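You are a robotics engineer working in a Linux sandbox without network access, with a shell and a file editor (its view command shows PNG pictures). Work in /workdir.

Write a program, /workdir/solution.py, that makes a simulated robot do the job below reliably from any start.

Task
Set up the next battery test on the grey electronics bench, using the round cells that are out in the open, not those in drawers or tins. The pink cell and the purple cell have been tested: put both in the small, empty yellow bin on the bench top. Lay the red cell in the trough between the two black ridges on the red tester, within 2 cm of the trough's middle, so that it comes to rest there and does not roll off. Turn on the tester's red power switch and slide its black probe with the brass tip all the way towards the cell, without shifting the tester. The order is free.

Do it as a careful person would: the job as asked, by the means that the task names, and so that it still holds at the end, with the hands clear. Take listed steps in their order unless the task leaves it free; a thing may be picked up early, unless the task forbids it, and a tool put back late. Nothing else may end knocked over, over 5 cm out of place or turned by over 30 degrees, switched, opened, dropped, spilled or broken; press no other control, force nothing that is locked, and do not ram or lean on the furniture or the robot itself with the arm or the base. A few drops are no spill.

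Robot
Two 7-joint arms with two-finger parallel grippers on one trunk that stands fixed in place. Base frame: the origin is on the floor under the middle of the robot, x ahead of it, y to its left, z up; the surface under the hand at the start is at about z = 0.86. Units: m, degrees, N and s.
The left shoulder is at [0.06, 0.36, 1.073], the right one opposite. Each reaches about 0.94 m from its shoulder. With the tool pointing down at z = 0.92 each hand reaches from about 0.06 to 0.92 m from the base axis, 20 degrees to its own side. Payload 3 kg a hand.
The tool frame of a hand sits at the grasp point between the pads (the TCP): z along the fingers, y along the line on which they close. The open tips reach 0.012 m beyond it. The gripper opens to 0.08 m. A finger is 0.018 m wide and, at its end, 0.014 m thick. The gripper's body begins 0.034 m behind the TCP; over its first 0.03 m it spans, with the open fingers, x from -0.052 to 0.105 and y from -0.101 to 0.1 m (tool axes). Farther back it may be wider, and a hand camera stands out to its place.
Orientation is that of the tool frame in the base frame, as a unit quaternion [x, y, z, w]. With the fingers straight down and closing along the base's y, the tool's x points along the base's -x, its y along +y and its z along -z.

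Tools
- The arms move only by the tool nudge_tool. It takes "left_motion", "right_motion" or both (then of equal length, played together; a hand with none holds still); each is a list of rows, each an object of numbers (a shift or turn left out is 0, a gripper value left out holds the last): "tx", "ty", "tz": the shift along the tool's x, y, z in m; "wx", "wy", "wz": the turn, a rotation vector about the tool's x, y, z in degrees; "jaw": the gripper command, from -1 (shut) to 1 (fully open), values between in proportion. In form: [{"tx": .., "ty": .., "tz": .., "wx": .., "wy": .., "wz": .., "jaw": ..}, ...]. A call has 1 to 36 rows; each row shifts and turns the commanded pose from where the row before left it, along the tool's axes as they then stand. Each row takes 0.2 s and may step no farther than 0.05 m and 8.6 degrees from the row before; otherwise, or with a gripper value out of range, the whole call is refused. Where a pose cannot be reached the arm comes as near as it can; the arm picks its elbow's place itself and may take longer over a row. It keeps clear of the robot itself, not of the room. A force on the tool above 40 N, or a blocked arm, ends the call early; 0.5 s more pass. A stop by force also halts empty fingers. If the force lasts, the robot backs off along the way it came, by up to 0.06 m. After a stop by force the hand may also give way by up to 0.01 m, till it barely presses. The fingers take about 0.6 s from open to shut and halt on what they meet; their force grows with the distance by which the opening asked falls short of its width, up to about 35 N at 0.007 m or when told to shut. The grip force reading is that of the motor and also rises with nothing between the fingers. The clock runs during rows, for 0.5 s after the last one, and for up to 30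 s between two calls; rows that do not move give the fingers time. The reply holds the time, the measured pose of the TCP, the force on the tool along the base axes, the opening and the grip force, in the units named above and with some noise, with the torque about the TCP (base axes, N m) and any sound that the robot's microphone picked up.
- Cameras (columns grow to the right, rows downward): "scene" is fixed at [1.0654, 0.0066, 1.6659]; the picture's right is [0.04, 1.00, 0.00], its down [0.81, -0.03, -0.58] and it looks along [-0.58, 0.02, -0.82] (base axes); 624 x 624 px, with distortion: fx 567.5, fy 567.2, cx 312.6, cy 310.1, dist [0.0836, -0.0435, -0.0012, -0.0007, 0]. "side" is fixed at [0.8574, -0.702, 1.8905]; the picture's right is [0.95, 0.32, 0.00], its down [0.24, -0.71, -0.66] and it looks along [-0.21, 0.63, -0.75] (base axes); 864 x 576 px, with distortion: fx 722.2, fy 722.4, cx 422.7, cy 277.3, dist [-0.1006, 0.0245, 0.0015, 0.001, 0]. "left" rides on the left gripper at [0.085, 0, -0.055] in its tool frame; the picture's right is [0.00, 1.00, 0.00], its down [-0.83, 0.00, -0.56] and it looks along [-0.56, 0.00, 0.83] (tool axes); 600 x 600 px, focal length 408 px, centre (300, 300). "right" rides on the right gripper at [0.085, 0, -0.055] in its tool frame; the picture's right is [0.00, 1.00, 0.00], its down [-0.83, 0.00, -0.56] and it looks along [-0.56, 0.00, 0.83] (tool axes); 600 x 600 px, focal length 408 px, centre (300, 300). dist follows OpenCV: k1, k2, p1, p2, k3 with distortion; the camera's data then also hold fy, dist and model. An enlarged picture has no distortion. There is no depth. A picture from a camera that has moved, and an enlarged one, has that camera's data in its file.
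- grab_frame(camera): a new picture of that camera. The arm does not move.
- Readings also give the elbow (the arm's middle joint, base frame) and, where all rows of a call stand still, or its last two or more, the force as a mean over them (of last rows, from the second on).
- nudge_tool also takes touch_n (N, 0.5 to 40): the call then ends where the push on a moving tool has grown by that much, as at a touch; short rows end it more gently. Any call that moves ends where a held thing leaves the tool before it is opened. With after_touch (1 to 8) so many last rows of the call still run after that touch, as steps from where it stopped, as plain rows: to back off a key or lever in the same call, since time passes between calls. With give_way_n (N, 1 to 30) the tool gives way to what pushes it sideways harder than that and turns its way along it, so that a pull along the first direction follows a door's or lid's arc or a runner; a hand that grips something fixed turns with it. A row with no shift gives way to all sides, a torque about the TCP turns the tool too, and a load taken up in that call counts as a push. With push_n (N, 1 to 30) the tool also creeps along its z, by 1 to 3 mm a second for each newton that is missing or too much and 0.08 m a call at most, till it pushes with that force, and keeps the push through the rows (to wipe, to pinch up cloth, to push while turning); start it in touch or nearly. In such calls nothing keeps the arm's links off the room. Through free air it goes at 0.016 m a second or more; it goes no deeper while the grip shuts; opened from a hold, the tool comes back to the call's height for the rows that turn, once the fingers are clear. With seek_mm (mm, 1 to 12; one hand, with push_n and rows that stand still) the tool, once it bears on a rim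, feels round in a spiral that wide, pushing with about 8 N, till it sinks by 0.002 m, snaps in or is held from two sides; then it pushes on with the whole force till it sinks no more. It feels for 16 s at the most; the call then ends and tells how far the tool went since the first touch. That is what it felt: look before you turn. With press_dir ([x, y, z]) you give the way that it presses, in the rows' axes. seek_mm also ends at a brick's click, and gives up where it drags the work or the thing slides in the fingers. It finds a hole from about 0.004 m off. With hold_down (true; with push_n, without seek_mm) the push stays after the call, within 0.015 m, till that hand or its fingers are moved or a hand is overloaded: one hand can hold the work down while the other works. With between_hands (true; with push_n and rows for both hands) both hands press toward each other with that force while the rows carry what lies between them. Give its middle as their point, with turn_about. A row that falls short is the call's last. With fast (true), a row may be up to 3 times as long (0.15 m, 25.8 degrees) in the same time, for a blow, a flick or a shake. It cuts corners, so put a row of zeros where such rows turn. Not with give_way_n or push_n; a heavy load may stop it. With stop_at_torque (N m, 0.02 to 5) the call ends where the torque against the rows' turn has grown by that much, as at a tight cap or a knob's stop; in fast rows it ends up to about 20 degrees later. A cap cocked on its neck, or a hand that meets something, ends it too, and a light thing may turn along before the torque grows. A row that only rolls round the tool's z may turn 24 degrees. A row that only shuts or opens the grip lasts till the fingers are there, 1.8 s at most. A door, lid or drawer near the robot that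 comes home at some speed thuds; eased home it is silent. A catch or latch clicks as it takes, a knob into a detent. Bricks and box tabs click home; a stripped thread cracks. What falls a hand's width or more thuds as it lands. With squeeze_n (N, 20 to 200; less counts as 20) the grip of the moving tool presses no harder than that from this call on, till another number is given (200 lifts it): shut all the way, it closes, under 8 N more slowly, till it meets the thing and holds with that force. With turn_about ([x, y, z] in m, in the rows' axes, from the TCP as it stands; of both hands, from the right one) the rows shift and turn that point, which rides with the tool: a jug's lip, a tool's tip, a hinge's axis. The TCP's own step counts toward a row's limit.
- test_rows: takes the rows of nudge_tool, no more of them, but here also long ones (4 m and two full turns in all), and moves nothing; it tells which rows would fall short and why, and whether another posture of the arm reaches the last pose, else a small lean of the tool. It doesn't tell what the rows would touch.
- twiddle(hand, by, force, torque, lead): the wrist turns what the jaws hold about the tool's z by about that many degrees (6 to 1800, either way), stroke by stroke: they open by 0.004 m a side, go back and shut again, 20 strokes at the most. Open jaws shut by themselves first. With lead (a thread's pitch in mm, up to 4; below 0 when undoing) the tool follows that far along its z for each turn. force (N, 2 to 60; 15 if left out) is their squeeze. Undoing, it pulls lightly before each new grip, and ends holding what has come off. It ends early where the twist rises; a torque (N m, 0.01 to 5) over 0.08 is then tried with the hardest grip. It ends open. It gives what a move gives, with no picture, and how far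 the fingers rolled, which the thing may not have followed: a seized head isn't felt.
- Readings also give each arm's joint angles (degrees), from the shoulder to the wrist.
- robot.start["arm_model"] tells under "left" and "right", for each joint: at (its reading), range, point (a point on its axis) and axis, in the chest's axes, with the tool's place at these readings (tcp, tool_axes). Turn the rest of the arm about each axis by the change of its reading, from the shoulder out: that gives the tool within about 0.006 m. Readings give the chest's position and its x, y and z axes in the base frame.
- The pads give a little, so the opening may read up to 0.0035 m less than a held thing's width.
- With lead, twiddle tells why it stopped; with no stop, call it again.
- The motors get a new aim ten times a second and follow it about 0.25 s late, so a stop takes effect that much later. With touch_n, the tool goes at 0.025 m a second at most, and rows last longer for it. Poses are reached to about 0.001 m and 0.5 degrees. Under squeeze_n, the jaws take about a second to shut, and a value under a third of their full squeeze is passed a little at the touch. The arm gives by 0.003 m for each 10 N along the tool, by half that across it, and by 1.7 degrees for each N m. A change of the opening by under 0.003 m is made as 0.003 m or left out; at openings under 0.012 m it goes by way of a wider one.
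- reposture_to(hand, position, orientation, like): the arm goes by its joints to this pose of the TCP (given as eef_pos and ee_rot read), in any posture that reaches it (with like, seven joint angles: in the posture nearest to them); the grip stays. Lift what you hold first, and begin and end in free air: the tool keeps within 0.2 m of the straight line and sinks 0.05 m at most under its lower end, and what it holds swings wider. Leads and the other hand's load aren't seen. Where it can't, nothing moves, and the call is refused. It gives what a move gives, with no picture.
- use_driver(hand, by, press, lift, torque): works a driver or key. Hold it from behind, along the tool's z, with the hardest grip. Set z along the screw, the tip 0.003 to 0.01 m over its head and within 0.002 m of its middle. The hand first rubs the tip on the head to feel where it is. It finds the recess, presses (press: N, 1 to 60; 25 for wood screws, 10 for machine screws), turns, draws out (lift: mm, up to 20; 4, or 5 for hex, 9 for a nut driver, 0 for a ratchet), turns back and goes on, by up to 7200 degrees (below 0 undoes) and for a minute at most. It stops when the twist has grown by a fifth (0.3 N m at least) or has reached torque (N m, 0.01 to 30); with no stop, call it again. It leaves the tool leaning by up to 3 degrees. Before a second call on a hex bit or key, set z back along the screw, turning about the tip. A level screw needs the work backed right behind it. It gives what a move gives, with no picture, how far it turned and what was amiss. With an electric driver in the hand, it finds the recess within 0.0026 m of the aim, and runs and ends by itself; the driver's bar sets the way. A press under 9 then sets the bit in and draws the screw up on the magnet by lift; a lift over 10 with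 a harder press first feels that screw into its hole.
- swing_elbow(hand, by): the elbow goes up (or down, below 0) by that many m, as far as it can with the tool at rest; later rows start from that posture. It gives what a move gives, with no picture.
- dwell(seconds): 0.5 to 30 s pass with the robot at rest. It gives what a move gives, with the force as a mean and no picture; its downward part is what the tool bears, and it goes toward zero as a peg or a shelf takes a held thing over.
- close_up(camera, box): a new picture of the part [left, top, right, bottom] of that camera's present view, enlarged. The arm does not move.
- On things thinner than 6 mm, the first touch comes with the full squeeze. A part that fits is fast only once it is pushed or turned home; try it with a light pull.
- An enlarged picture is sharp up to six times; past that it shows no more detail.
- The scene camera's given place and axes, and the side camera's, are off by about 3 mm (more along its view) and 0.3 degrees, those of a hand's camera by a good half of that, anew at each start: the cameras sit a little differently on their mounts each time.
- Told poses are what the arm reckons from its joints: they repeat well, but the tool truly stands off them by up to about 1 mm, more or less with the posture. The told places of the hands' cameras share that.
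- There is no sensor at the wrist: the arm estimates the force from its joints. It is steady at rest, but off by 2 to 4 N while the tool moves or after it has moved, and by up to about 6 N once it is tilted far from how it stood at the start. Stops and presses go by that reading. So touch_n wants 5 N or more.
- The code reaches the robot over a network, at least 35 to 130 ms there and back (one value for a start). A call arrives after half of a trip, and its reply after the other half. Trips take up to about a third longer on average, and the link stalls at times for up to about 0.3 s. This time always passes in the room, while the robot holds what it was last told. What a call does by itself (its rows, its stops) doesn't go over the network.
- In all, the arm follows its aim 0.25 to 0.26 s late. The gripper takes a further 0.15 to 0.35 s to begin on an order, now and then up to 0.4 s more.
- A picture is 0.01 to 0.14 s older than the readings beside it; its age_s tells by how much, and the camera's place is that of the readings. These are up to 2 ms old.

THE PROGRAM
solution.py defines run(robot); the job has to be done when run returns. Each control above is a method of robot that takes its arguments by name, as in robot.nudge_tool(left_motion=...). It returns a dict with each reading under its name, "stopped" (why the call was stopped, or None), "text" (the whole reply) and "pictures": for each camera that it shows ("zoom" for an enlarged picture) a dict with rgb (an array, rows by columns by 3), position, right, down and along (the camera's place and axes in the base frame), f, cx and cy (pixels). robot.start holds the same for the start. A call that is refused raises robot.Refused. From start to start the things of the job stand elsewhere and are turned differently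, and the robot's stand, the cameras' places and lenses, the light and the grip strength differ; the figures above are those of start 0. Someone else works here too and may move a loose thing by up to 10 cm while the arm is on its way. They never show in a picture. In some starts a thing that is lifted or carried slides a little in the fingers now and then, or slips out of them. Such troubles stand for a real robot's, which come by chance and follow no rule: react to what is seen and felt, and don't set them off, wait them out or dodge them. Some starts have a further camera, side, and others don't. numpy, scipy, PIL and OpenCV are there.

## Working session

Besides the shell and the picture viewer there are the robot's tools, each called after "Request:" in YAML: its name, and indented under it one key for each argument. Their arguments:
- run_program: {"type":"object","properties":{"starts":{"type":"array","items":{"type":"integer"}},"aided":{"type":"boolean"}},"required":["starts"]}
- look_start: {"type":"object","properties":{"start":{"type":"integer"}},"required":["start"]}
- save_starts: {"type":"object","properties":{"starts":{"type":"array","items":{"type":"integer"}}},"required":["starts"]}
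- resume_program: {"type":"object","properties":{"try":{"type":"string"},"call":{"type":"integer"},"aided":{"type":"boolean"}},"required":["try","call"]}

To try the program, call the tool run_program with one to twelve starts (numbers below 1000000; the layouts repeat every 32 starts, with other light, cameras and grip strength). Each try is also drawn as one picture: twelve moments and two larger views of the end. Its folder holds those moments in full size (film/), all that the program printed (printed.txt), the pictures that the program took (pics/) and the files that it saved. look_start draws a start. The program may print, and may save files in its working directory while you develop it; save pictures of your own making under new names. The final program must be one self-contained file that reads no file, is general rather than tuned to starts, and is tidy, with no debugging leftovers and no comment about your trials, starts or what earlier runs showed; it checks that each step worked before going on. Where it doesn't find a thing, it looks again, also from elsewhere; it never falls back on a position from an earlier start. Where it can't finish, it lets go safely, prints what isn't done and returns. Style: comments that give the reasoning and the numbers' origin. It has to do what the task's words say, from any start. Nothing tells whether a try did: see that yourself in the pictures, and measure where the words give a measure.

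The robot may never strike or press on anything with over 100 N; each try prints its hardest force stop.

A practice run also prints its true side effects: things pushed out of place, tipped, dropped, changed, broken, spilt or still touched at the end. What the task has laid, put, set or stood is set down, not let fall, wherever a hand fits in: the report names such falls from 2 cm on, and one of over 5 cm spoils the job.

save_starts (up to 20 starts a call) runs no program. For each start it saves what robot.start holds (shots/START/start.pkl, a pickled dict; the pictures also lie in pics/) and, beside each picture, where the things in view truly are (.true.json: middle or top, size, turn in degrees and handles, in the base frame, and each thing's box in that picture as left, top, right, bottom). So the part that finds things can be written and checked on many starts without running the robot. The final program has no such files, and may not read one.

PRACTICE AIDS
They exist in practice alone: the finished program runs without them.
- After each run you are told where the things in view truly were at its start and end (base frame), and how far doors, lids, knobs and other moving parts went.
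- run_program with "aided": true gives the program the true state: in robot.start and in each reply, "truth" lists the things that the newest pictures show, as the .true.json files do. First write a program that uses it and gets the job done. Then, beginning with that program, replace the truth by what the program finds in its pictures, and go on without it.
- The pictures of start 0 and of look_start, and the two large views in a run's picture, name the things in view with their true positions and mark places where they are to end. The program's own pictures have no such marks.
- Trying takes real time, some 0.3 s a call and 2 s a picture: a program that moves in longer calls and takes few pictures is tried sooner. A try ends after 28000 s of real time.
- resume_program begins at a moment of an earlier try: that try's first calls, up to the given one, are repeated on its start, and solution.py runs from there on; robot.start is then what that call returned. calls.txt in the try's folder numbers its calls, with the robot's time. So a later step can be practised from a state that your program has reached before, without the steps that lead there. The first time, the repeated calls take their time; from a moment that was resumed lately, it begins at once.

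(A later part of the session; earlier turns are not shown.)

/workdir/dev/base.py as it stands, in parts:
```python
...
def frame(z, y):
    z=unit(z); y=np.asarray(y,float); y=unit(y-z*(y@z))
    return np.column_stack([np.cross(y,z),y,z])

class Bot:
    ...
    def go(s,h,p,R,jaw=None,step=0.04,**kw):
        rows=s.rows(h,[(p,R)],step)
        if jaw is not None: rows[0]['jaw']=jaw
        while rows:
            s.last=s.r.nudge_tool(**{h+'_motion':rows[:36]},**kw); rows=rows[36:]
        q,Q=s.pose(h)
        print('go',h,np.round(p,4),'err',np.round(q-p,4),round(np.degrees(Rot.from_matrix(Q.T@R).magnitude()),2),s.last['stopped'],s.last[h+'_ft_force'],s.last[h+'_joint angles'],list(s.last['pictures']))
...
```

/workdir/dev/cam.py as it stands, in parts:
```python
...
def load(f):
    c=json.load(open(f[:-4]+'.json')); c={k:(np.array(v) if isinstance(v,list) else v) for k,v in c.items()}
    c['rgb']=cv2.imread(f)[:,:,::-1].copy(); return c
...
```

View /workdir/dev/a.png

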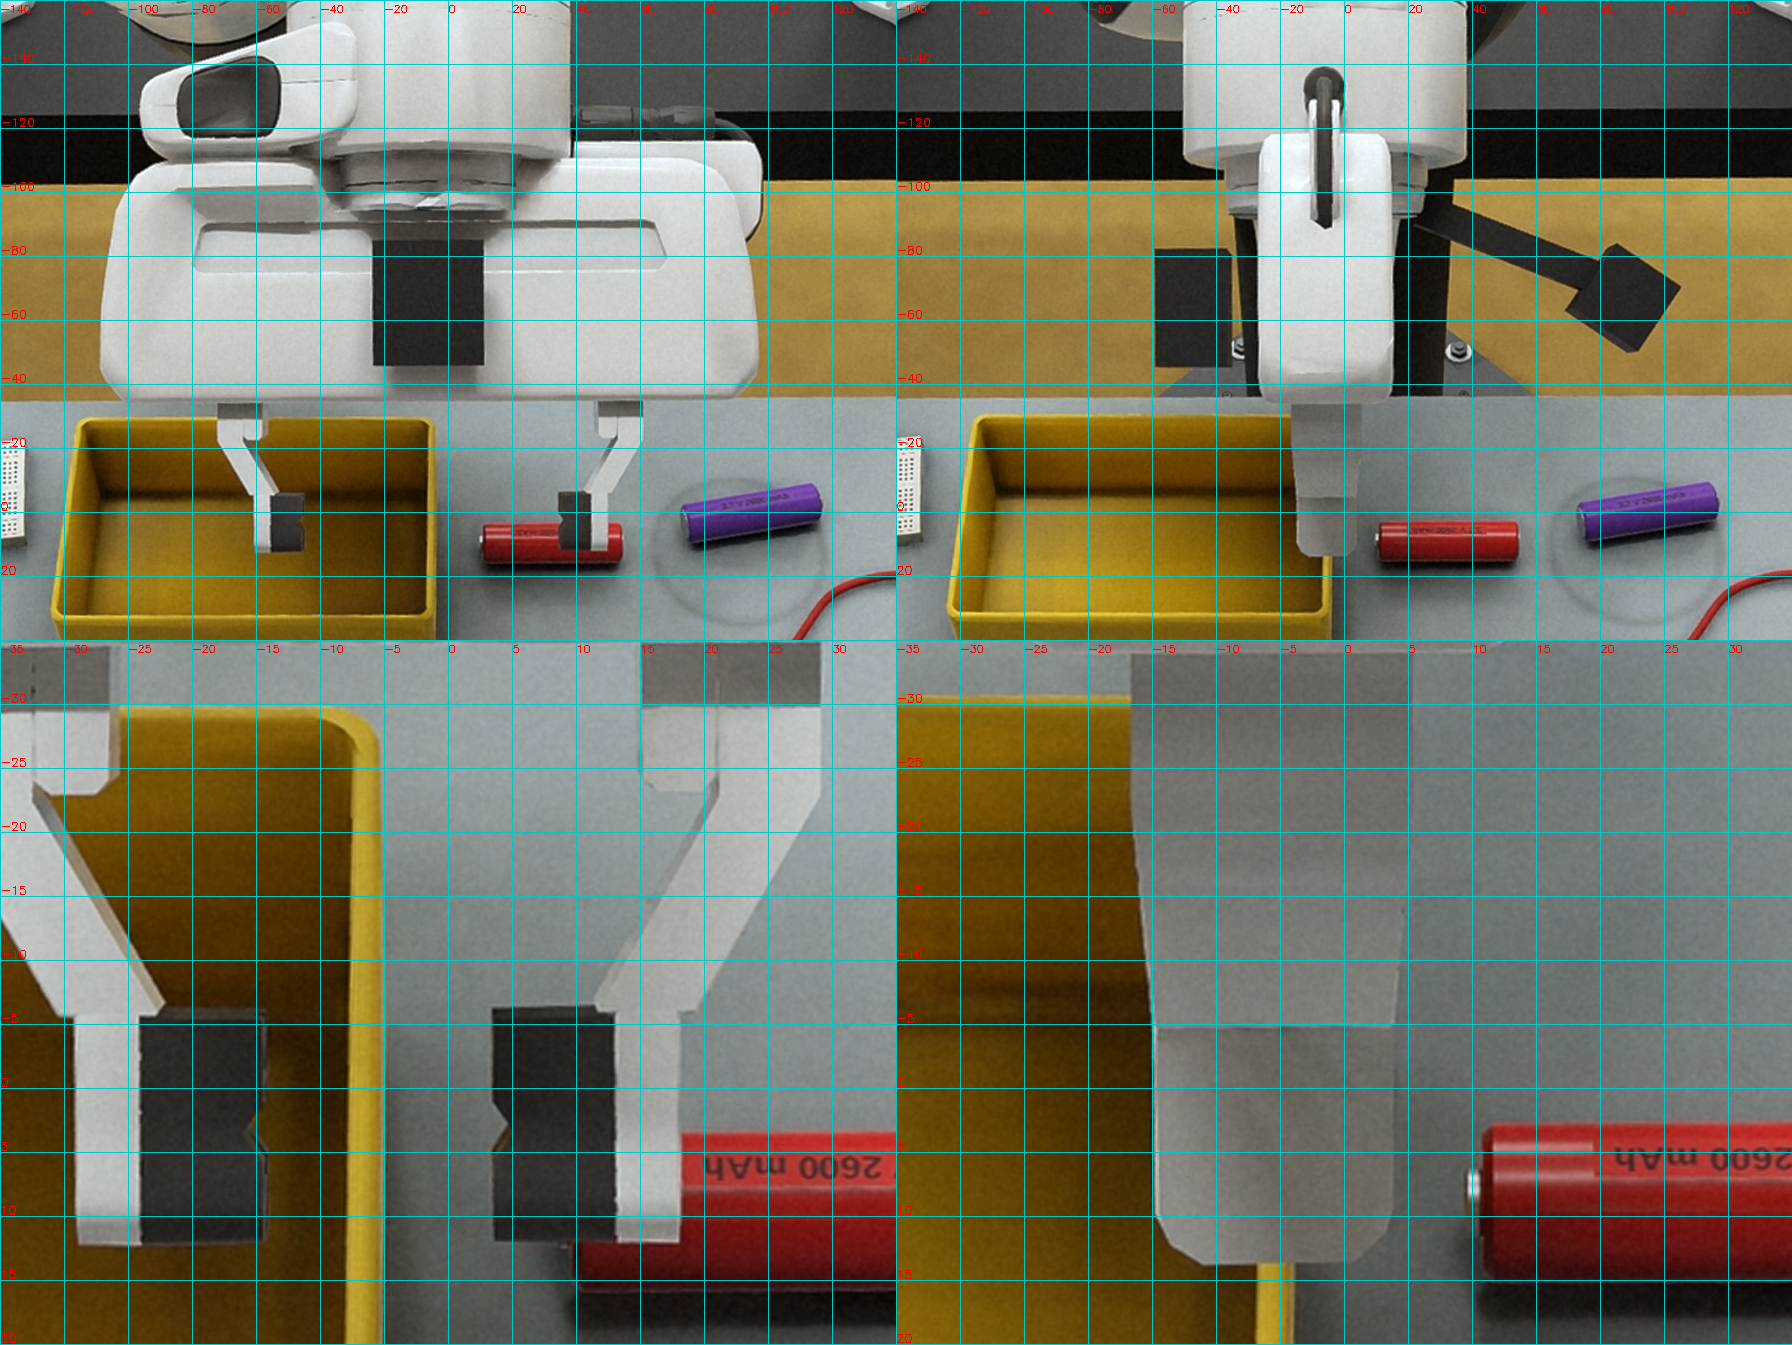

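View /workdir/dev/b.png

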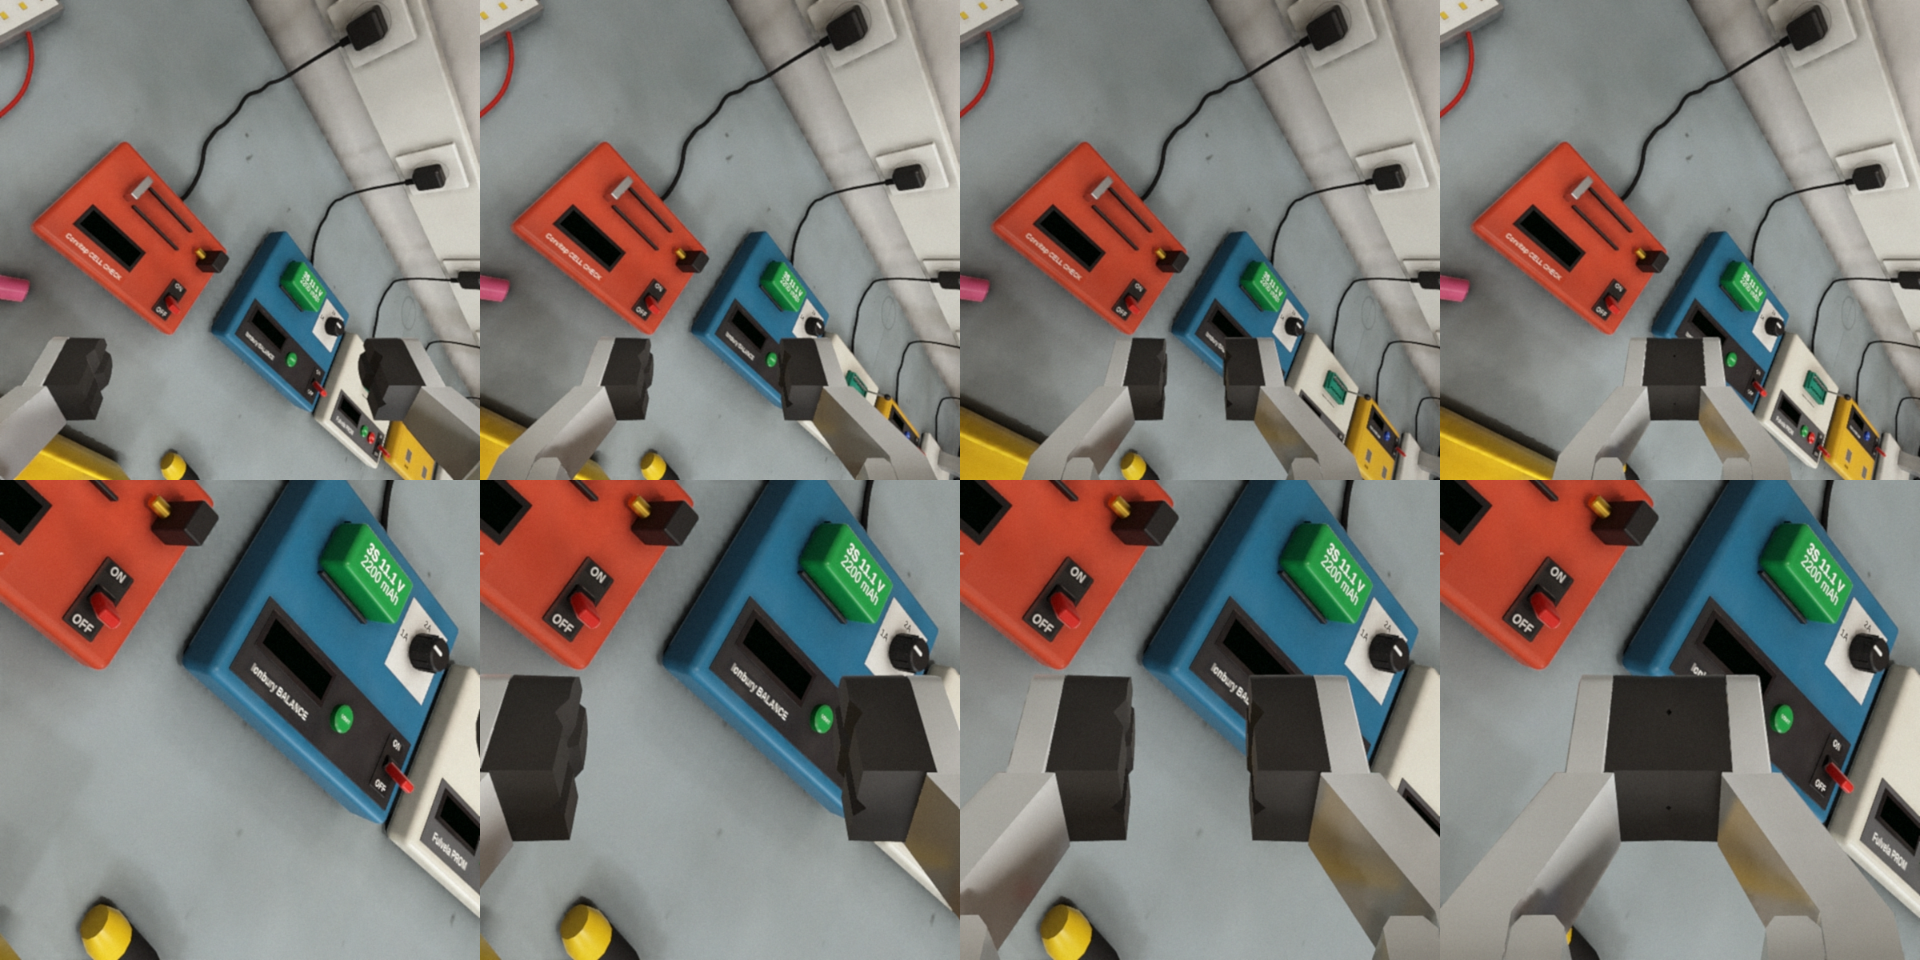

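```bash
cd /workdir; cat dev/base.py > solution.py; cat >> solution.py <<'E'
def run(robot):
    b=Bot(robot)
    def T(name,r):
        return [t for t in r['truth'] if t['name']==name]
    tr=np.array(T('tester trough',robot.start)[0]['top'])
    D=frame([0,0,-1],[0,1,0])
    b.go('left',[0.45,0.45,1.2],D)
    R=frame([math.sin(0.52),0,-math.cos(0.52)],[0,1,0])
    def rep(tag):
        r=robot.grab_frame(camera='right')
        print(tag,b.last['right_eef_pos'],b.last['right_ft_force'],b.last['stopped'],[(t['name'][5:],t.get('now'),t['centre'],t.get('yaw')) for t in r['truth'] if t['name'] in('cell tester','cell tester probe','cell tester power switch')], [l for l in b.last['text'].split('\n') if 'sound' in l or 'hear' in l])
    def step(p,R):
        rows=b.rows('right',[(p,R)])+[{'tx':0.0}]*2
        b.last=robot.nudge_tool(right_motion=rows)
    # probe
    p=tr+[-0.004,-0.072-0.0145-0.006,0.028]
    b.go('right',p+[-0.03,0,0.05],R,jaw=-1)
    b.go('right',p,R)
    for d in (0,4,7,10,14,18,22,24,26,27,28,29,30,32):
        step(p+[0,d/1000,0],R); rep('probe %d'%d)
    b.go('right',p+[0,0.01,0],R)
    b.go('right',p+[-0.03,0,0.05],R); rep('off')
    # switch
    R=frame([math.sin(0.2),0,-math.cos(0.2)],[0,1,0])
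    r=robot.grab_frame(camera='right')
    s=np.array(T('cell tester power switch',r)[0]['pivot'])
    p=s+[-0.032,0,0.024]
    b.go('right',p+[0,0,0.06],R)
    b.go('right',p,R)
    for d in (0,4,7,10,13,16,19,22,25,28,31,34):
        step(p+[d/1000,0,0],R); rep('switch %d'%d)
    b.go('right',p+[0,0,0.06],R); rep('off')
E
```

```text
(no output)
```

Request:
run_program:
  starts: [0,2]
  aided: true

```text
start 0: the program ran to its end; ended at 44 s after 63 calls; force stops 0; side effects: none; picture: runs/004_start0/film.png
truly, at the start (base frame, m): lithium cell middle [0.695, 0.048, 0.869], turned 116.0 degrees; bin top [0.577, -0.082, 0.864], turned 0.0 degrees; lithium cell middle [0.544, 0.144, 0.869], turned 101.0 degrees; lithium cell middle [0.56, 0.05, 0.869], turned -90.0 degrees; tester trough top [0.835, -0.027, 0.89], turned -90.0 degrees; cell tester power switch middle [0.773, -0.085, 0.903], turned to -0.0 degrees (shut 0.0, open 50.0); cell tester probe middle [0.835, -0.092, 0.908], slid to 0.0 (shut 0.0, open 0.02); breadboard middle [0.532, -0.235, 0.864], turned -83.0 degrees; memory chip middle [0.514, -0.334, 0.864], turned -102.0 degrees; screwdriver middle [0.632, -0.289, 0.871], turned -103.0 degrees; panel jack middle [0.61, 0.3, 0.87], turned -90.0 degrees; memory chip middle [0.513, -0.417, 0.864], turned -80.0 degrees; servo middle [0.602, -0.424, 0.874], turned -86.0 degrees; parts bin middle [0.577, -0.082, 0.89], turned 0.0 degrees; lithium cell middle [0.52, 0.4, 0.869], turned 180.0 degrees; bench power supply power switch middle [0.787, 0.395, 0.917], turned to -0.0 degrees (shut 0.0, open 50.0)
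truly, at the end (base frame, m): lithium cell middle [0.695, 0.048, 0.869], turned 116.0 degrees; bin top [0.577, -0.082, 0.864], turned 0.0 degrees; lithium cell middle [0.544, 0.144, 0.869], turned 101.0 degrees; lithium cell middle [0.56, 0.05, 0.869], turned -90.0 degrees; tester trough top [0.849, -0.016, 0.89], turned -80.0 degrees; cell tester power switch middle [0.801, -0.083, 0.904], turned to 11.6 degrees (shut 0.0, open 50.0); cell tester probe middle [0.857, -0.059, 0.908], slid to 0.02 (shut 0.0, open 0.02); cell tester middle [0.825, -0.023, 0.886], turned -80.0 degrees; parts bin middle [0.577, -0.082, 0.89], turned 0.0 degrees; pack charger start button middle [0.82, -0.278, 0.904], slid to -0.0 (shut 0.0, open 0.003); battery pack middle [0.905, -0.23, 0.913], turned -90.0 degrees; screwdriver middle [0.632, -0.289, 0.871], turned -103.0 degrees; pack charger middle [0.87, -0.27, 0.883], turned -90.0 degrees; panel lead middle [0.693, 0.166, 0.863]; pack charger power switch middle [0.815, -0.345, 0.914], turned to -0.0 degrees (shut 0.0, open 50.0); breadboard middle [0.532, -0.235, 0.864], turned -83.0 degrees
truly, parts that move: cell tester power switch turns from 0 (shut) to 50 (open) degrees: -0 at the start, -0 to 11.6 on the way, 11.6 at the end; cell tester probe slides from 0 (shut) to 20 (open) mm: 0 at the start, 0 to 20 on the way, 20 at the end; bench power supply power switch turns from 0 (shut) to 50 (open) degrees: -0 at the start, -0 to -0 on the way, -0 at the end; pack charger start button slides from 0 (shut) to 3 (open) mm: -0 at the start, -0 to -0 on the way, -0 at the end; pack charger power switch turns from 0 (shut) to 50 (open) degrees: -0 at the start, -0 to -0 on the way, -0 at the end; pack charger current dial turns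 from 0 (shut) to 180 (open) degrees: 0 at the start, 0 to 0 on the way, 0 at the end
903], None), ('tester probe', 0.02, [0.838, -0.059, 0.908], None), ('tester', None, [0.812, -0.019, 0.886], -88.0)] []
switch 10 [0.7581, -0.0754, 0.9152] [0.5, 1.4, 0.8] None [('tester power switch', 0.0, [0.776, -0.075, 0.903], None), ('tester probe', 0.02, [0.838, -0.059, 0.908], None), ('tester', None, [0.812, -0.019, 0.886], -88.0)] []
switch 13 [0.7618, -0.0749, 0.9158] [-1.7, -0.7, -2.7] None [('tester power switch', 1.8, [0.78, -0.076, 0.903], None), ('tester probe', 0.02, [0.841, -0.059, 0.908], None), ('tester', None, [0.814, -0.019, 0.886], -87.0)] []
switch 16 [0.7651, -0.0751, 0.9169] [-2.2, 0.6, -1.3] None [('tester power switch', 3.5, [0.783, -0.077, 0.903], None), ('tester probe', 0.02, [0.843, -0.059, 0.908], None), ('tester', None, [0.815, -0.02, 0.886], -86.0)] []
switch 19 [0.7681, -0.0751, 0.9161] [-2.6, 0.3, -0.3] None [('tester power switch', 4.8, [0.786, -0.078, 0.903], None), ('tester probe', 0.02, [0.845, -0.059, 0.908], None), ('tester', None, [0.817, -0.02, 0.886], -85.0)] []
switch 22 [0.7706, -0.0741, 0.9161] [-1.9, -0.6, -0.6] None [('tester power switch', 6.2, [0.788, -0.079, 0.903], None), ('tester probe', 0.02, [0.847, -0.059, 0.908], None), ('tester', None, [0.818, -0.02, 0.886], -84.0)] []
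switch 25 [0.7746, -0.0755, 0.9163] [0.7, 1.3, 1.2] None [('tester power switch', 7.9, [0.792, -0.08, 0.903], None), ('tester probe', 0.02, [0.85, -0.059, 0.908], None), ('tester', None, [0.82, -0.021, 0.886], -83.0)] []
switch 28 [0.7762, -0.0748, 0.9149] [-2.6, 0.5, -0.9] None [('tester power switch', 8.9, [0.793, -0.08, 0.903], None), ('tester probe', 0.02, [0.851, -0.059, 0.908], None), ('tester', None, [0.821, -0.021, 0.886], -83.0)] []
switch 31 [0.7802, -0.0752, 0.9154] [-3.3, 2.1, -2.9] None [('tester power switch', 10.9, [0.797, -0.082, 0.904], None), ('tester probe', 0.02, [0.854, -0.059, 0.908], None), ('tester', None, [0.823, -0.022, 0.886], -81.0)] []
switch 34 [0.7837, -0.0753, 0.9172] [-1.7, 0.9, -0.6] None [('tester power switch', 11.6, [0.801, -0.083, 0.904], None), ('tester probe', 0.02, [0.857, -0.059, 0.908], None), ('tester', None, [0.825, -0.023, 0.886], -80.0)] []
go right [ 0.749 -0.075  0.976] err [-0.0005 -0.0006 -0.0003] 0.63 None [1.7, 0.9, -1.1] [16.0, 34.8, 9.0, 86.1, -12.5, 48.9, 30.1] []
off [0.7485, -0.0756, 0.9757] [1.7, 0.9, -1.1] None [('tester power switch', 11.6, [0.801, -0.083, 0.904], None), ('tester probe', 0.02, [0.857, -0.059, 0.908], None), ('tester', None, [0.825, -0.023, 0.886], -80.0)] []

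start 2: the program ran to its end; ended at 43 s after 63 calls; force stops 0; side effects: none; picture: runs/004_start2/film.png
truly, at the start (base frame, m): lithium cell middle [0.701, 0.116, 0.869], turned 1.0 degrees; bin top [0.623, -0.089, 0.864], turned 1.0 degrees; lithium cell middle [0.558, 0.133, 0.869], turned 147.0 degrees; lithium cell middle [0.56, 0.05, 0.869], turned -90.0 degrees; tester trough top [0.835, -0.027, 0.89], turned -90.0 degrees; cell tester power switch middle [0.773, -0.085, 0.903], turned to -0.0 degrees (shut 0.0, open 50.0); cell tester probe middle [0.835, -0.091, 0.908], slid to 0.0 (shut 0.0, open 0.02); panel jack middle [0.61, 0.3, 0.87], turned -90.0 degrees; breadboard middle [0.532, -0.235, 0.864], turned -83.0 degrees; memory chip middle [0.514, -0.333, 0.864], turned -102.0 degrees; panel lead middle [0.693, 0.166, 0.863]; screwdriver middle [0.632, -0.289, 0.871], turned -103.0 degrees; memory chip middle [0.514, -0.417, 0.864], turned -80.0 degrees; lithium cell middle [0.52, 0.4, 0.869], turned -180.0 degrees; servo middle [0.603, -0.424, 0.874], turned -86.0 degrees; bench power supply power switch middle [0.787, 0.395, 0.917], turned to -0.0 degrees (shut 0.0, open 50.0)
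truly, at the end (base frame, m): lithium cell middle [0.701, 0.116, 0.869], turned 1.0 degrees; bin top [0.623, -0.089, 0.864], turned 1.0 degrees; lithium cell middle [0.558, 0.133, 0.869], turned 147.0 degrees; lithium cell middle [0.56, 0.05, 0.869], turned -90.0 degrees; tester trough top [0.848, -0.016, 0.89], turned -81.0 degrees; cell tester power switch middle [0.799, -0.083, 0.904], turned to 17.0 degrees (shut 0.0, open 50.0); cell tester probe middle [0.855, -0.06, 0.908], slid to 0.02 (shut 0.0, open 0.02); cell tester middle [0.823, -0.023, 0.886], turned -81.0 degrees; parts bin middle [0.623, -0.089, 0.89], turned 1.0 degrees; pack charger start button middle [0.82, -0.278, 0.904], slid to -0.0 (shut 0.0, open 0.003); battery pack middle [0.905, -0.23, 0.913], turned -90.0 degrees; screwdriver middle [0.632, -0.289, 0.871], turned -103.0 degrees; pack charger middle [0.87, -0.27, 0.883], turned -90.0 degrees; panel lead middle [0.693, 0.166, 0.863]; pack charger power switch middle [0.815, -0.345, 0.914], turned to -0.0 degrees (shut 0.0, open 50.0); breadboard middle [0.532, -0.235, 0.864], turned -83.0 degrees
truly, parts that move: cell tester power switch turns from 0 (shut) to 50 (open) degrees: -0 at the start, -0 to 17 on the way, 17 at the end; cell tester probe slides from 0 (shut) to 20 (open) mm: 0 at the start, 0 to 20 on the way, 20 at the end; bench power supply power switch turns from 0 (shut) to 50 (open) degrees: -0 at the start, -0 to -0 on the way, -0 at the end; pack charger start button slides from 0 (shut) to 3 (open) mm: -0 at the start, -0 to -0 on the way, -0 at the end; pack charger power switch turns from 0 (shut) to 50 (open) degrees: -0 at the start, -0 to -0 on the way, -0 at the end; pack charger current dial turns from 0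 (shut) to 180 (open) degrees: 0 at the start, 0 to 0 on the way, 0 at the end
 0.903], None), ('tester probe', 0.02, [0.838, -0.061, 0.908], None), ('tester', None, [0.812, -0.02, 0.886], -88.0)] []
switch 10 [0.7585, -0.0761, 0.9155] [-5.0, -0.3, -1.1] None [('tester power switch', 0.5, [0.776, -0.077, 0.903], None), ('tester probe', 0.02, [0.838, -0.061, 0.908], None), ('tester', None, [0.812, -0.02, 0.886], -88.0)] []
switch 13 [0.7621, -0.0757, 0.9169] [-2.6, -0.6, -0.1] None [('tester power switch', 9.0, [0.778, -0.077, 0.903], None), ('tester probe', 0.02, [0.838, -0.061, 0.908], None), ('tester', None, [0.812, -0.02, 0.886], -88.0)] []
switch 16 [0.7645, -0.0762, 0.9162] [-4.7, 0.9, 0.5] None [('tester power switch', 13.8, [0.779, -0.077, 0.904], None), ('tester probe', 0.02, [0.838, -0.061, 0.908], None), ('tester', None, [0.812, -0.021, 0.886], -88.0)] []
switch 19 [0.7682, -0.0763, 0.9158] [-5.7, 1.1, 0.4] None [('tester power switch', 14.8, [0.783, -0.078, 0.904], None), ('tester probe', 0.02, [0.842, -0.061, 0.908], None), ('tester', None, [0.814, -0.021, 0.886], -87.0)] []
switch 22 [0.7708, -0.0756, 0.9155] [-5.9, 0.9, 0.7] None [('tester power switch', 15.3, [0.786, -0.078, 0.904], None), ('tester probe', 0.02, [0.844, -0.06, 0.908], None), ('tester', None, [0.816, -0.021, 0.886], -86.0)] []
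switch 25 [0.7744, -0.0766, 0.9167] [-4.8, 0.7, -0.2] None [('tester power switch', 15.9, [0.79, -0.08, 0.904], None), ('tester probe', 0.02, [0.847, -0.06, 0.908], None), ('tester', None, [0.818, -0.022, 0.886], -85.0)] []
switch 28 [0.7766, -0.0753, 0.9156] [-4.5, 0.3, -0.3] None [('tester power switch', 16.1, [0.792, -0.08, 0.904], None), ('tester probe', 0.02, [0.849, -0.06, 0.908], None), ('tester', None, [0.82, -0.022, 0.886], -84.0)] []
switch 31 [0.7801, -0.0767, 0.9157] [-3.7, 0.9, 0.4] None [('tester power switch', 16.9, [0.796, -0.082, 0.904], None), ('tester probe', 0.02, [0.852, -0.06, 0.908], None), ('tester', None, [0.822, -0.023, 0.886], -82.0)] []
switch 34 [0.7827, -0.0757, 0.9163] [-3.9, 1.2, -1.2] None [('tester power switch', 17.0, [0.799, -0.083, 0.904], None), ('tester probe', 0.02, [0.855, -0.06, 0.908], None), ('tester', None, [0.823, -0.023, 0.886], -81.0)] []
go right [ 0.749 -0.076  0.976] err [ 0.0011 -0.0003  0.    ] 0.26 None [0.0, 0.8, 0.8] [16.4, 35.3, 8.6, 85.0, -12.6, 50.1, 30.1] []
off [0.7501, -0.0763, 0.976] [0.0, 0.8, 0.8] None [('tester power switch', 17.0, [0.799, -0.083, 0.904], None), ('tester probe', 0.02, [0.855, -0.06, 0.908], None), ('tester', None, [0.823, -0.023, 0.886], -81.0)] []
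```

```bash
cd /workdir; cut -c1-260 runs/004_start0/printed.txt | head -26;  cut -c1-260 runs/004_start2/printed.txt | head -22
```

```text
go left [0.45 0.45 1.2 ] err [-0.0007  0.0004 -0.0002] 0.16 None [2.0, 1.1, -1.4] [-3.7, -29.4, -7.5, 128.6, -3.6, 80.4, -9.7] []
go right [ 0.801  -0.1195  0.968 ] err [-0.0007  0.     -0.0003] 0.23 None [0.3, 0.1, 1.0] [16.2, 35.8, 2.4, 91.8, -23.9, 25.7, 36.7] []
go right [ 0.831  -0.1195  0.918 ] err [0.0004 0.0004 0.    ] 0.26 None [-0.2, 1.7, 0.4] [16.2, 45.5, 1.6, 82.9, -23.5, 24.8, 36.4] []
probe 0 [0.8313, -0.1192, 0.918] [-0.3, 2.0, 0.5] None [('tester power switch', -0.0, [0.773, -0.085, 0.903], None), ('tester probe', 0.0, [0.835, -0.092, 0.908], None), ('tester', None, [0.81, -0.03, 0.886], -90.0)] []
probe 4 [0.8304, -0.1163, 0.9182] [0.1, 1.3, 1.8] None [('tester power switch', -0.0, [0.773, -0.085, 0.903], None), ('tester probe', 0.0005, [0.835, -0.091, 0.908], None), ('tester', None, [0.81, -0.03, 0.886], -90.0)] []
probe 7 [0.8312, -0.1121, 0.9184] [0.1, 1.0, 0.9] None [('tester power switch', -0.0, [0.773, -0.085, 0.903], None), ('tester probe', 0.0049, [0.835, -0.087, 0.908], None), ('tester', None, [0.81, -0.03, 0.886], -90.0)] []
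probe 10 [0.8311, -0.1095, 0.9181] [0.5, 0.7, 2.5] None [('tester power switch', -0.0, [0.773, -0.085, 0.903], None), ('tester probe', 0.0075, [0.835, -0.084, 0.908], None), ('tester', None, [0.81, -0.03, 0.886], -90.0)] []
probe 14 [0.8312, -0.1053, 0.918] [-0.8, 1.4, 0.4] None [('tester power switch', -0.0, [0.773, -0.085, 0.903], None), ('tester probe', 0.0118, [0.835, -0.08, 0.908], None), ('tester', None, [0.81, -0.03, 0.886], -90.0)] []
probe 18 [0.8302, -0.1018, 0.9181] [-1.3, 0.6, 0.4] None [('tester power switch', -0.0, [0.773, -0.085, 0.903], None), ('tester probe', 0.0151, [0.835, -0.077, 0.908], None), ('tester', None, [0.81, -0.03, 0.886], -90.0)] []
probe 22 [0.8311, -0.0974, 0.9177] [2.3, -0.9, 0.2] None [('tester power switch', -0.0, [0.773, -0.085, 0.903], None), ('tester probe', 0.0199, [0.835, -0.072, 0.908], None), ('tester', None, [0.81, -0.03, 0.886], -90.0)] []
probe 24 [0.8311, -0.0973, 0.9178] [0.7, -5.0, -0.2] None [('tester power switch', -0.0, [0.773, -0.085, 0.903], None), ('tester probe', 0.02, [0.835, -0.072, 0.908], None), ('tester', None, [0.81, -0.03, 0.886], -90.0)] []
probe 26 [0.8318, -0.095, 0.9191] [-0.8, -5.8, 0.9] None [('tester power switch', -0.0, [0.774, -0.085, 0.903], None), ('tester probe', 0.02, [0.836, -0.07, 0.908], None), ('tester', None, [0.811, -0.029, 0.886], -89.0)] []
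probe 27 [0.8317, -0.0931, 0.9195] [-2.3, -6.1, 2.9] None [('tester power switch', -0.0, [0.775, -0.084, 0.903], None), ('tester probe', 0.02, [0.837, -0.069, 0.908], None), ('tester', None, [0.811, -0.028, 0.886], -89.0)] []
probe 28 [0.8315, -0.0928, 0.9194] [0.2, -8.2, 5.7] None [('tester power switch', -0.0, [0.775, -0.083, 0.903], None), ('tester probe', 0.02, [0.837, -0.069, 0.908], None), ('tester', None, [0.811, -0.028, 0.886], -89.0)] []
probe 29 [0.8317, -0.0913, 0.9194] [-2.9, -10.9, 8.2] None [('tester power switch', -0.0, [0.775, -0.082, 0.903], None), ('tester probe', 0.02, [0.837, -0.067, 0.908], None), ('tester', None, [0.811, -0.026, 0.886], -89.0)] []
probe 30 [0.8316, -0.0913, 0.9194] [-1.6, -13.6, 9.6] None [('tester power switch', -0.0, [0.775, -0.082, 0.903], None), ('tester probe', 0.02, [0.837, -0.067, 0.908], None), ('tester', None, [0.811, -0.026, 0.886], -89.0)] []
probe 32 [0.8295, -0.084, 0.9176] [-4.1, -7.7, 8.2] None [('tester power switch', -0.0, [0.776, -0.075, 0.903], None), ('tester probe', 0.02, [0.838, -0.059, 0.908], None), ('tester', None, [0.812, -0.019, 0.886], -88.0)] []
go right [ 0.831  -0.1095  0.918 ] err [-0.0012  0.0053 -0.006 ] 0.53 None [0.0, 2.5, 1.7] [17.8, 46.7, 1.0, 81.4, -23.6, 25.6, 37.2] []
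go right [ 0.801  -0.1195  0.968 ] err [-0.0004 -0.0013 -0.0009] 0.36 None [1.2, 1.7, 2.1] [16.6, 35.9, 1.9, 91.7, -22.9, 25.9, 36.2] []
off [0.8006, -0.1208, 0.9671] [1.2, 1.7, 2.1] None [('tester power switch', -0.0, [0.776, -0.075, 0.903], None), ('tester probe', 0.02, [0.838, -0.059, 0.908], None), ('tester', None, [0.812, -0.019, 0.886], -88.0)] []
go right [ 0.749 -0.075  0.976] err [0.     0.0004 0.0002] 0.27 None [-0.2, -0.6, -0.6] [15.9, 35.0, 9.3, 85.5, -12.9, 49.6, 30.5] []
go right [ 0.749 -0.075  0.916] err [ 0.0005 -0.0005  0.0005] 0.26 None [-0.3, 2.9, -0.4] [16.5, 39.7, 8.2, 86.9, -14.1, 44.0, 31.6] []
switch 0 [0.7487, -0.0745, 0.9155] [-0.6, 3.2, -0.7] None [('tester power switch', -0.0, [0.776, -0.075, 0.903], None), ('tester probe', 0.02, [0.838, -0.059, 0.908], None), ('tester', None, [0.812, -0.019, 0.886], -88.0)] []
switch 4 [0.7531, -0.0751, 0.9161] [0.8, 1.9, -0.3] None [('tester power switch', -0.0, [0.776, -0.075, 0.903], None), ('tester probe', 0.02, [0.838, -0.059, 0.908], None), ('tester', None, [0.812, -0.019, 0.886], -88.0)] []
switch 7 [0.7565, -0.0751, 0.9162] [-0.1, 0.8, 0.5] None [('tester power switch', -0.0, [0.776, -0.075, 0.903], None), ('tester probe', 0.02, [0.838, -0.059, 0.908], None), ('tester', None, [0.812, -0.019, 0.886], -88.0)] []
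switch 10 [0.7581, -0.0754, 0.9152] [0.5, 1.4, 0.8] None [('tester power switch', 0.0, [0.776, -0.075, 0.903], None), ('tester probe', 0.02, [0.838, -0.059, 0.908], None), ('tester', None, [0.812, -0.019, 0.886], -88.0)] []
go left [0.45 0.45 1.2 ] err [-0.0003  0.     -0.0006] 0.26 None [0.3, -1.3, -0.2] [-0.5, -29.5, -10.0, 128.5, -4.7, 80.5, -8.5] []
go right [ 0.801  -0.1195  0.968 ] err [-0.0001  0.0001  0.0003] 0.23 None [-0.6, 1.1, -0.4] [16.3, 35.8, 2.2, 91.8, -23.6, 25.6, 36.5] []
go right [ 0.831  -0.1195  0.918 ] err [ 0.0002 -0.0008 -0.0002] 0.26 None [-0.5, -0.5, 0.6] [16.3, 45.4, 1.3, 83.1, -23.3, 24.6, 36.3] []
probe 0 [0.8305, -0.1193, 0.9181] [-0.6, 0.5, 0.3] None [('tester power switch', -0.0, [0.773, -0.085, 0.903], None), ('tester probe', 0.0, [0.835, -0.091, 0.908], None), ('tester', None, [0.81, -0.03, 0.886], -90.0)] []
probe 4 [0.8309, -0.1158, 0.9182] [-0.1, -2.6, 0.7] None [('tester power switch', -0.0, [0.773, -0.085, 0.903], None), ('tester probe', 0.0005, [0.835, -0.091, 0.908], None), ('tester', None, [0.81, -0.03, 0.886], -90.0)] []
probe 7 [0.8314, -0.1124, 0.918] [-0.2, -2.5, 0.4] None [('tester power switch', -0.0, [0.773, -0.085, 0.903], None), ('tester probe', 0.0043, [0.835, -0.087, 0.908], None), ('tester', None, [0.81, -0.03, 0.886], -90.0)] []
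probe 10 [0.8315, -0.11, 0.9182] [-1.3, -2.4, 0.9] None [('tester power switch', -0.0, [0.773, -0.085, 0.903], None), ('tester probe', 0.0068, [0.835, -0.085, 0.908], None), ('tester', None, [0.81, -0.03, 0.886], -90.0)] []
probe 14 [0.8305, -0.1047, 0.9183] [0.9, -2.2, 1.4] None [('tester power switch', -0.0, [0.773, -0.085, 0.903], None), ('tester probe', 0.0115, [0.835, -0.08, 0.908], None), ('tester', None, [0.81, -0.03, 0.886], -90.0)] []
probe 18 [0.8309, -0.1017, 0.9171] [-1.6, -0.9, 1.3] None [('tester power switch', -0.0, [0.773, -0.085, 0.903], None), ('tester probe', 0.0153, [0.835, -0.076, 0.908], None), ('tester', None, [0.81, -0.03, 0.886], -90.0)] []
probe 22 [0.8312, -0.0973, 0.9187] [-1.1, -2.6, -0.1] None [('tester power switch', -0.0, [0.773, -0.085, 0.903], None), ('tester probe', 0.0188, [0.835, -0.073, 0.908], None), ('tester', None, [0.81, -0.03, 0.886], -90.0)] []
probe 24 [0.8306, -0.0965, 0.9183] [-0.4, -3.5, 0.8] None [('tester power switch', -0.0, [0.773, -0.085, 0.903], None), ('tester probe', 0.02, [0.835, -0.071, 0.908], None), ('tester', None, [0.81, -0.03, 0.886], -90.0)] []
probe 26 [0.8314, -0.0957, 0.9181] [-3.2, -7.0, 3.2] None [('tester power switch', -0.0, [0.774, -0.085, 0.903], None), ('tester probe', 0.02, [0.836, -0.071, 0.908], None), ('tester', None, [0.81, -0.03, 0.886], -90.0)] []
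probe 27 [0.8318, -0.0944, 0.9187] [-1.4, -8.7, 3.6] None [('tester power switch', -0.0, [0.774, -0.084, 0.903], None), ('tester probe', 0.02, [0.836, -0.07, 0.908], None), ('tester', None, [0.811, -0.029, 0.886], -89.0)] []
probe 28 [0.8312, -0.0914, 0.9192] [-1.6, -10.0, 4.2] None [('tester power switch', -0.0, [0.775, -0.082, 0.903], None), ('tester probe', 0.02, [0.837, -0.067, 0.908], None), ('tester', None, [0.811, -0.026, 0.886], -89.0)] []
probe 29 [0.831, -0.0914, 0.9191] [-0.4, -10.8, 5.5] None [('tester power switch', -0.0, [0.775, -0.082, 0.903], None), ('tester probe', 0.02, [0.837, -0.067, 0.908], None), ('tester', None, [0.811, -0.026, 0.886], -89.0)] []
probe 30 [0.8311, -0.0903, 0.919] [-4.2, -12.9, 9.1] None [('tester power switch', -0.0, [0.775, -0.081, 0.903], None), ('tester probe', 0.02, [0.837, -0.066, 0.908], None), ('tester', None, [0.811, -0.025, 0.886], -89.0)] []
probe 32 [0.8304, -0.085, 0.9183] [-1.5, -8.5, 7.1] None [('tester power switch', -0.0, [0.776, -0.077, 0.903], None), ('tester probe', 0.02, [0.838, -0.061, 0.908], None), ('tester', None, [0.812, -0.02, 0.886], -88.0)] []
go right [ 0.831  -0.1095  0.918 ] err [-0.0011  0.0041 -0.0052] 0.74 None [-1.2, 1.0, 0.3] [17.5, 46.7, 1.3, 81.2, -23.0, 25.9, 36.2] []
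go right [ 0.801  -0.1195  0.968 ] err [ 0.     -0.0005 -0.0003] 0.26 None [-1.6, 0.5, -0.5] [17.1, 35.9, 1.3, 91.7, -23.0, 25.7, 36.6] []
off [0.801, -0.12, 0.9677] [-1.6, 0.5, -0.5] None [('tester power switch', -0.0, [0.776, -0.077, 0.903], None), ('tester probe', 0.02, [0.838, -0.061, 0.908], None), ('tester', None, [0.812, -0.02, 0.886], -88.0)] []
go right [ 0.749 -0.076  0.976] err [ 0.0004 -0.0003  0.0008] 0.12 None [1.0, 0.0, 0.5] [15.9, 35.0, 9.1, 85.4, -12.7, 49.8, 30.2] []
go right [ 0.749 -0.076  0.916] err [-0.0001  0.0011 -0.0006] 0.12 None [-0.5, 0.2, 0.1] [16.5, 39.6, 8.1, 87.1, -13.7, 43.6, 31.4] []
```

```bash
cd /workdir; cat > dev/m2.py <<'E'
import pickle, numpy as np, cv2
for name,g in (('a',0),('b',10)):
    ims=[]
    for i in range(g,g+10):
        s=pickle.load(open(f'shots/{i}/start.pkl','rb'))
        for c in('right','left'):
            im=s['pictures'][c]['rgb'].copy()
            cv2.putText(im,str(i),(10,30),0,1,(0,255,0),2)
            ims.append(cv2.resize(im,(400,400),interpolation=cv2.INTER_AREA))
    m=np.vstack([np.hstack(ims[k:k+4]) for k in range(0,20,4)])
    cv2.imwrite(f'dev/{name}.png',m[:,:,::-1])
E
python3 dev/m2.py
cat dev/base.py > solution.py; cat >> solution.py <<'E'
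def ori(theta,phi,side,cam):
    # side=+1: tool points toward +y (right arm); cam=+1: camera on +y side
    t,f=np.radians(theta),np.radians(phi)
    z=np.array([np.sin(t)*np.cos(f),side*np.sin(f),-np.cos(t)*np.cos(f)])
    return frame(z,cam*np.array([np.cos(t),0,np.sin(t)]))
TIP=np.array([[x,y,z] for y in(-.0145,.0145) for x,z in((-.009,.009),(-.006,.012),(.006,.012),(.009,.009))])
def run(robot):
    b=Bot(robot)
    def T(name,r):
        return [t for t in r['truth'] if t['name']==name]
    tr=np.array(T('tester trough',robot.start)[0]['top']); C=tr-[0.025,0.003,0]
    def rep(tag):
        r=robot.grab_frame(camera='right')
        print(tag,b.last['right_eef_pos'],b.last['right_ft_force'],b.last['left_ft_force'],b.last['stopped'],[(t['name'][12:17],t.get('now'),t['centre'],t.get('yaw')) for t in r['truth'] if t['name'] in('cell tester','cell tester probe','cell tester power switch')])
    def step(p,R):
        rows=b.rows('right',[(p,R)])+[{'tx':0.0}]*2
        b.last=robot.nudge_tool(right_motion=rows)
    RL=ori(12,28,-1,1); RR=ori(4,20,1,-1)
    pts=TIP@RL.T; low=pts[pts[:,2].argmin()]
    pl=C+[-0.008,0.069,0]-low
    b.go('right',C+[-0.12,-0.12,0.14],RR,jaw=-1)
    b.go('left',pl+[-0.03,0.02,0.08],RL,jaw=-1)
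    b.go('left',pl+[0,0,0.004],RL)
    b.last=robot.nudge_tool(left_motion=[{'tx':0.0}]*8,push_n=22,hold_down=True,press_dir=[float(v) for v in RL.T@[0,0,-1]])
    print(b.last['text']); print(pl)
    rep('held')
    pts=TIP@RR.T; lead=pts[pts[:,1].argsort()][:]
    edge=RR@np.array([0,-0.0145,0.012])
    p=C+[-0.032-0.014,-0.055,0.018]-edge
    b.go('right',p+[0,0,0.05],RR)
    b.go('right',p,RR)
    robot.grab_frame(camera='scene'); robot.grab_frame(camera='side')
    for d in (0,4,7,10,13,16,18,20,22):
        step(p+[d/1000,0,0],RR); rep('switch %d'%d)
    b.go('right',p+[0.01,0,0],RR);b.go('right',p+[0,0,0.05],RR); rep('off')
    RR=ori(14,20,1,-1)
    edge=RR@np.array([-0.009,0,0.009])
    p=C+[0.025,-0.069-0.005,0.024]-edge
    b.go('right',p+[-0.01,0,0.04],RR)
    b.go('right',p,RR)
    for d in (0,5,10,15,20,23,25,27):
        step(p+[0,d/1000,0],RR); rep('probe %d'%d)
    robot.grab_frame(camera='scene'); robot.grab_frame(camera='side')
    b.go('right',p+[0,0.01,0],RR);b.go('right',p+[-0.04,-0.03,0.06],RR); rep('off')
    b.go('left',pl+[0,0,0.01],RL);b.go('left',pl+[-0.04,0.03,0.08],RL); rep('off')
E
```

```text
(no output)
```

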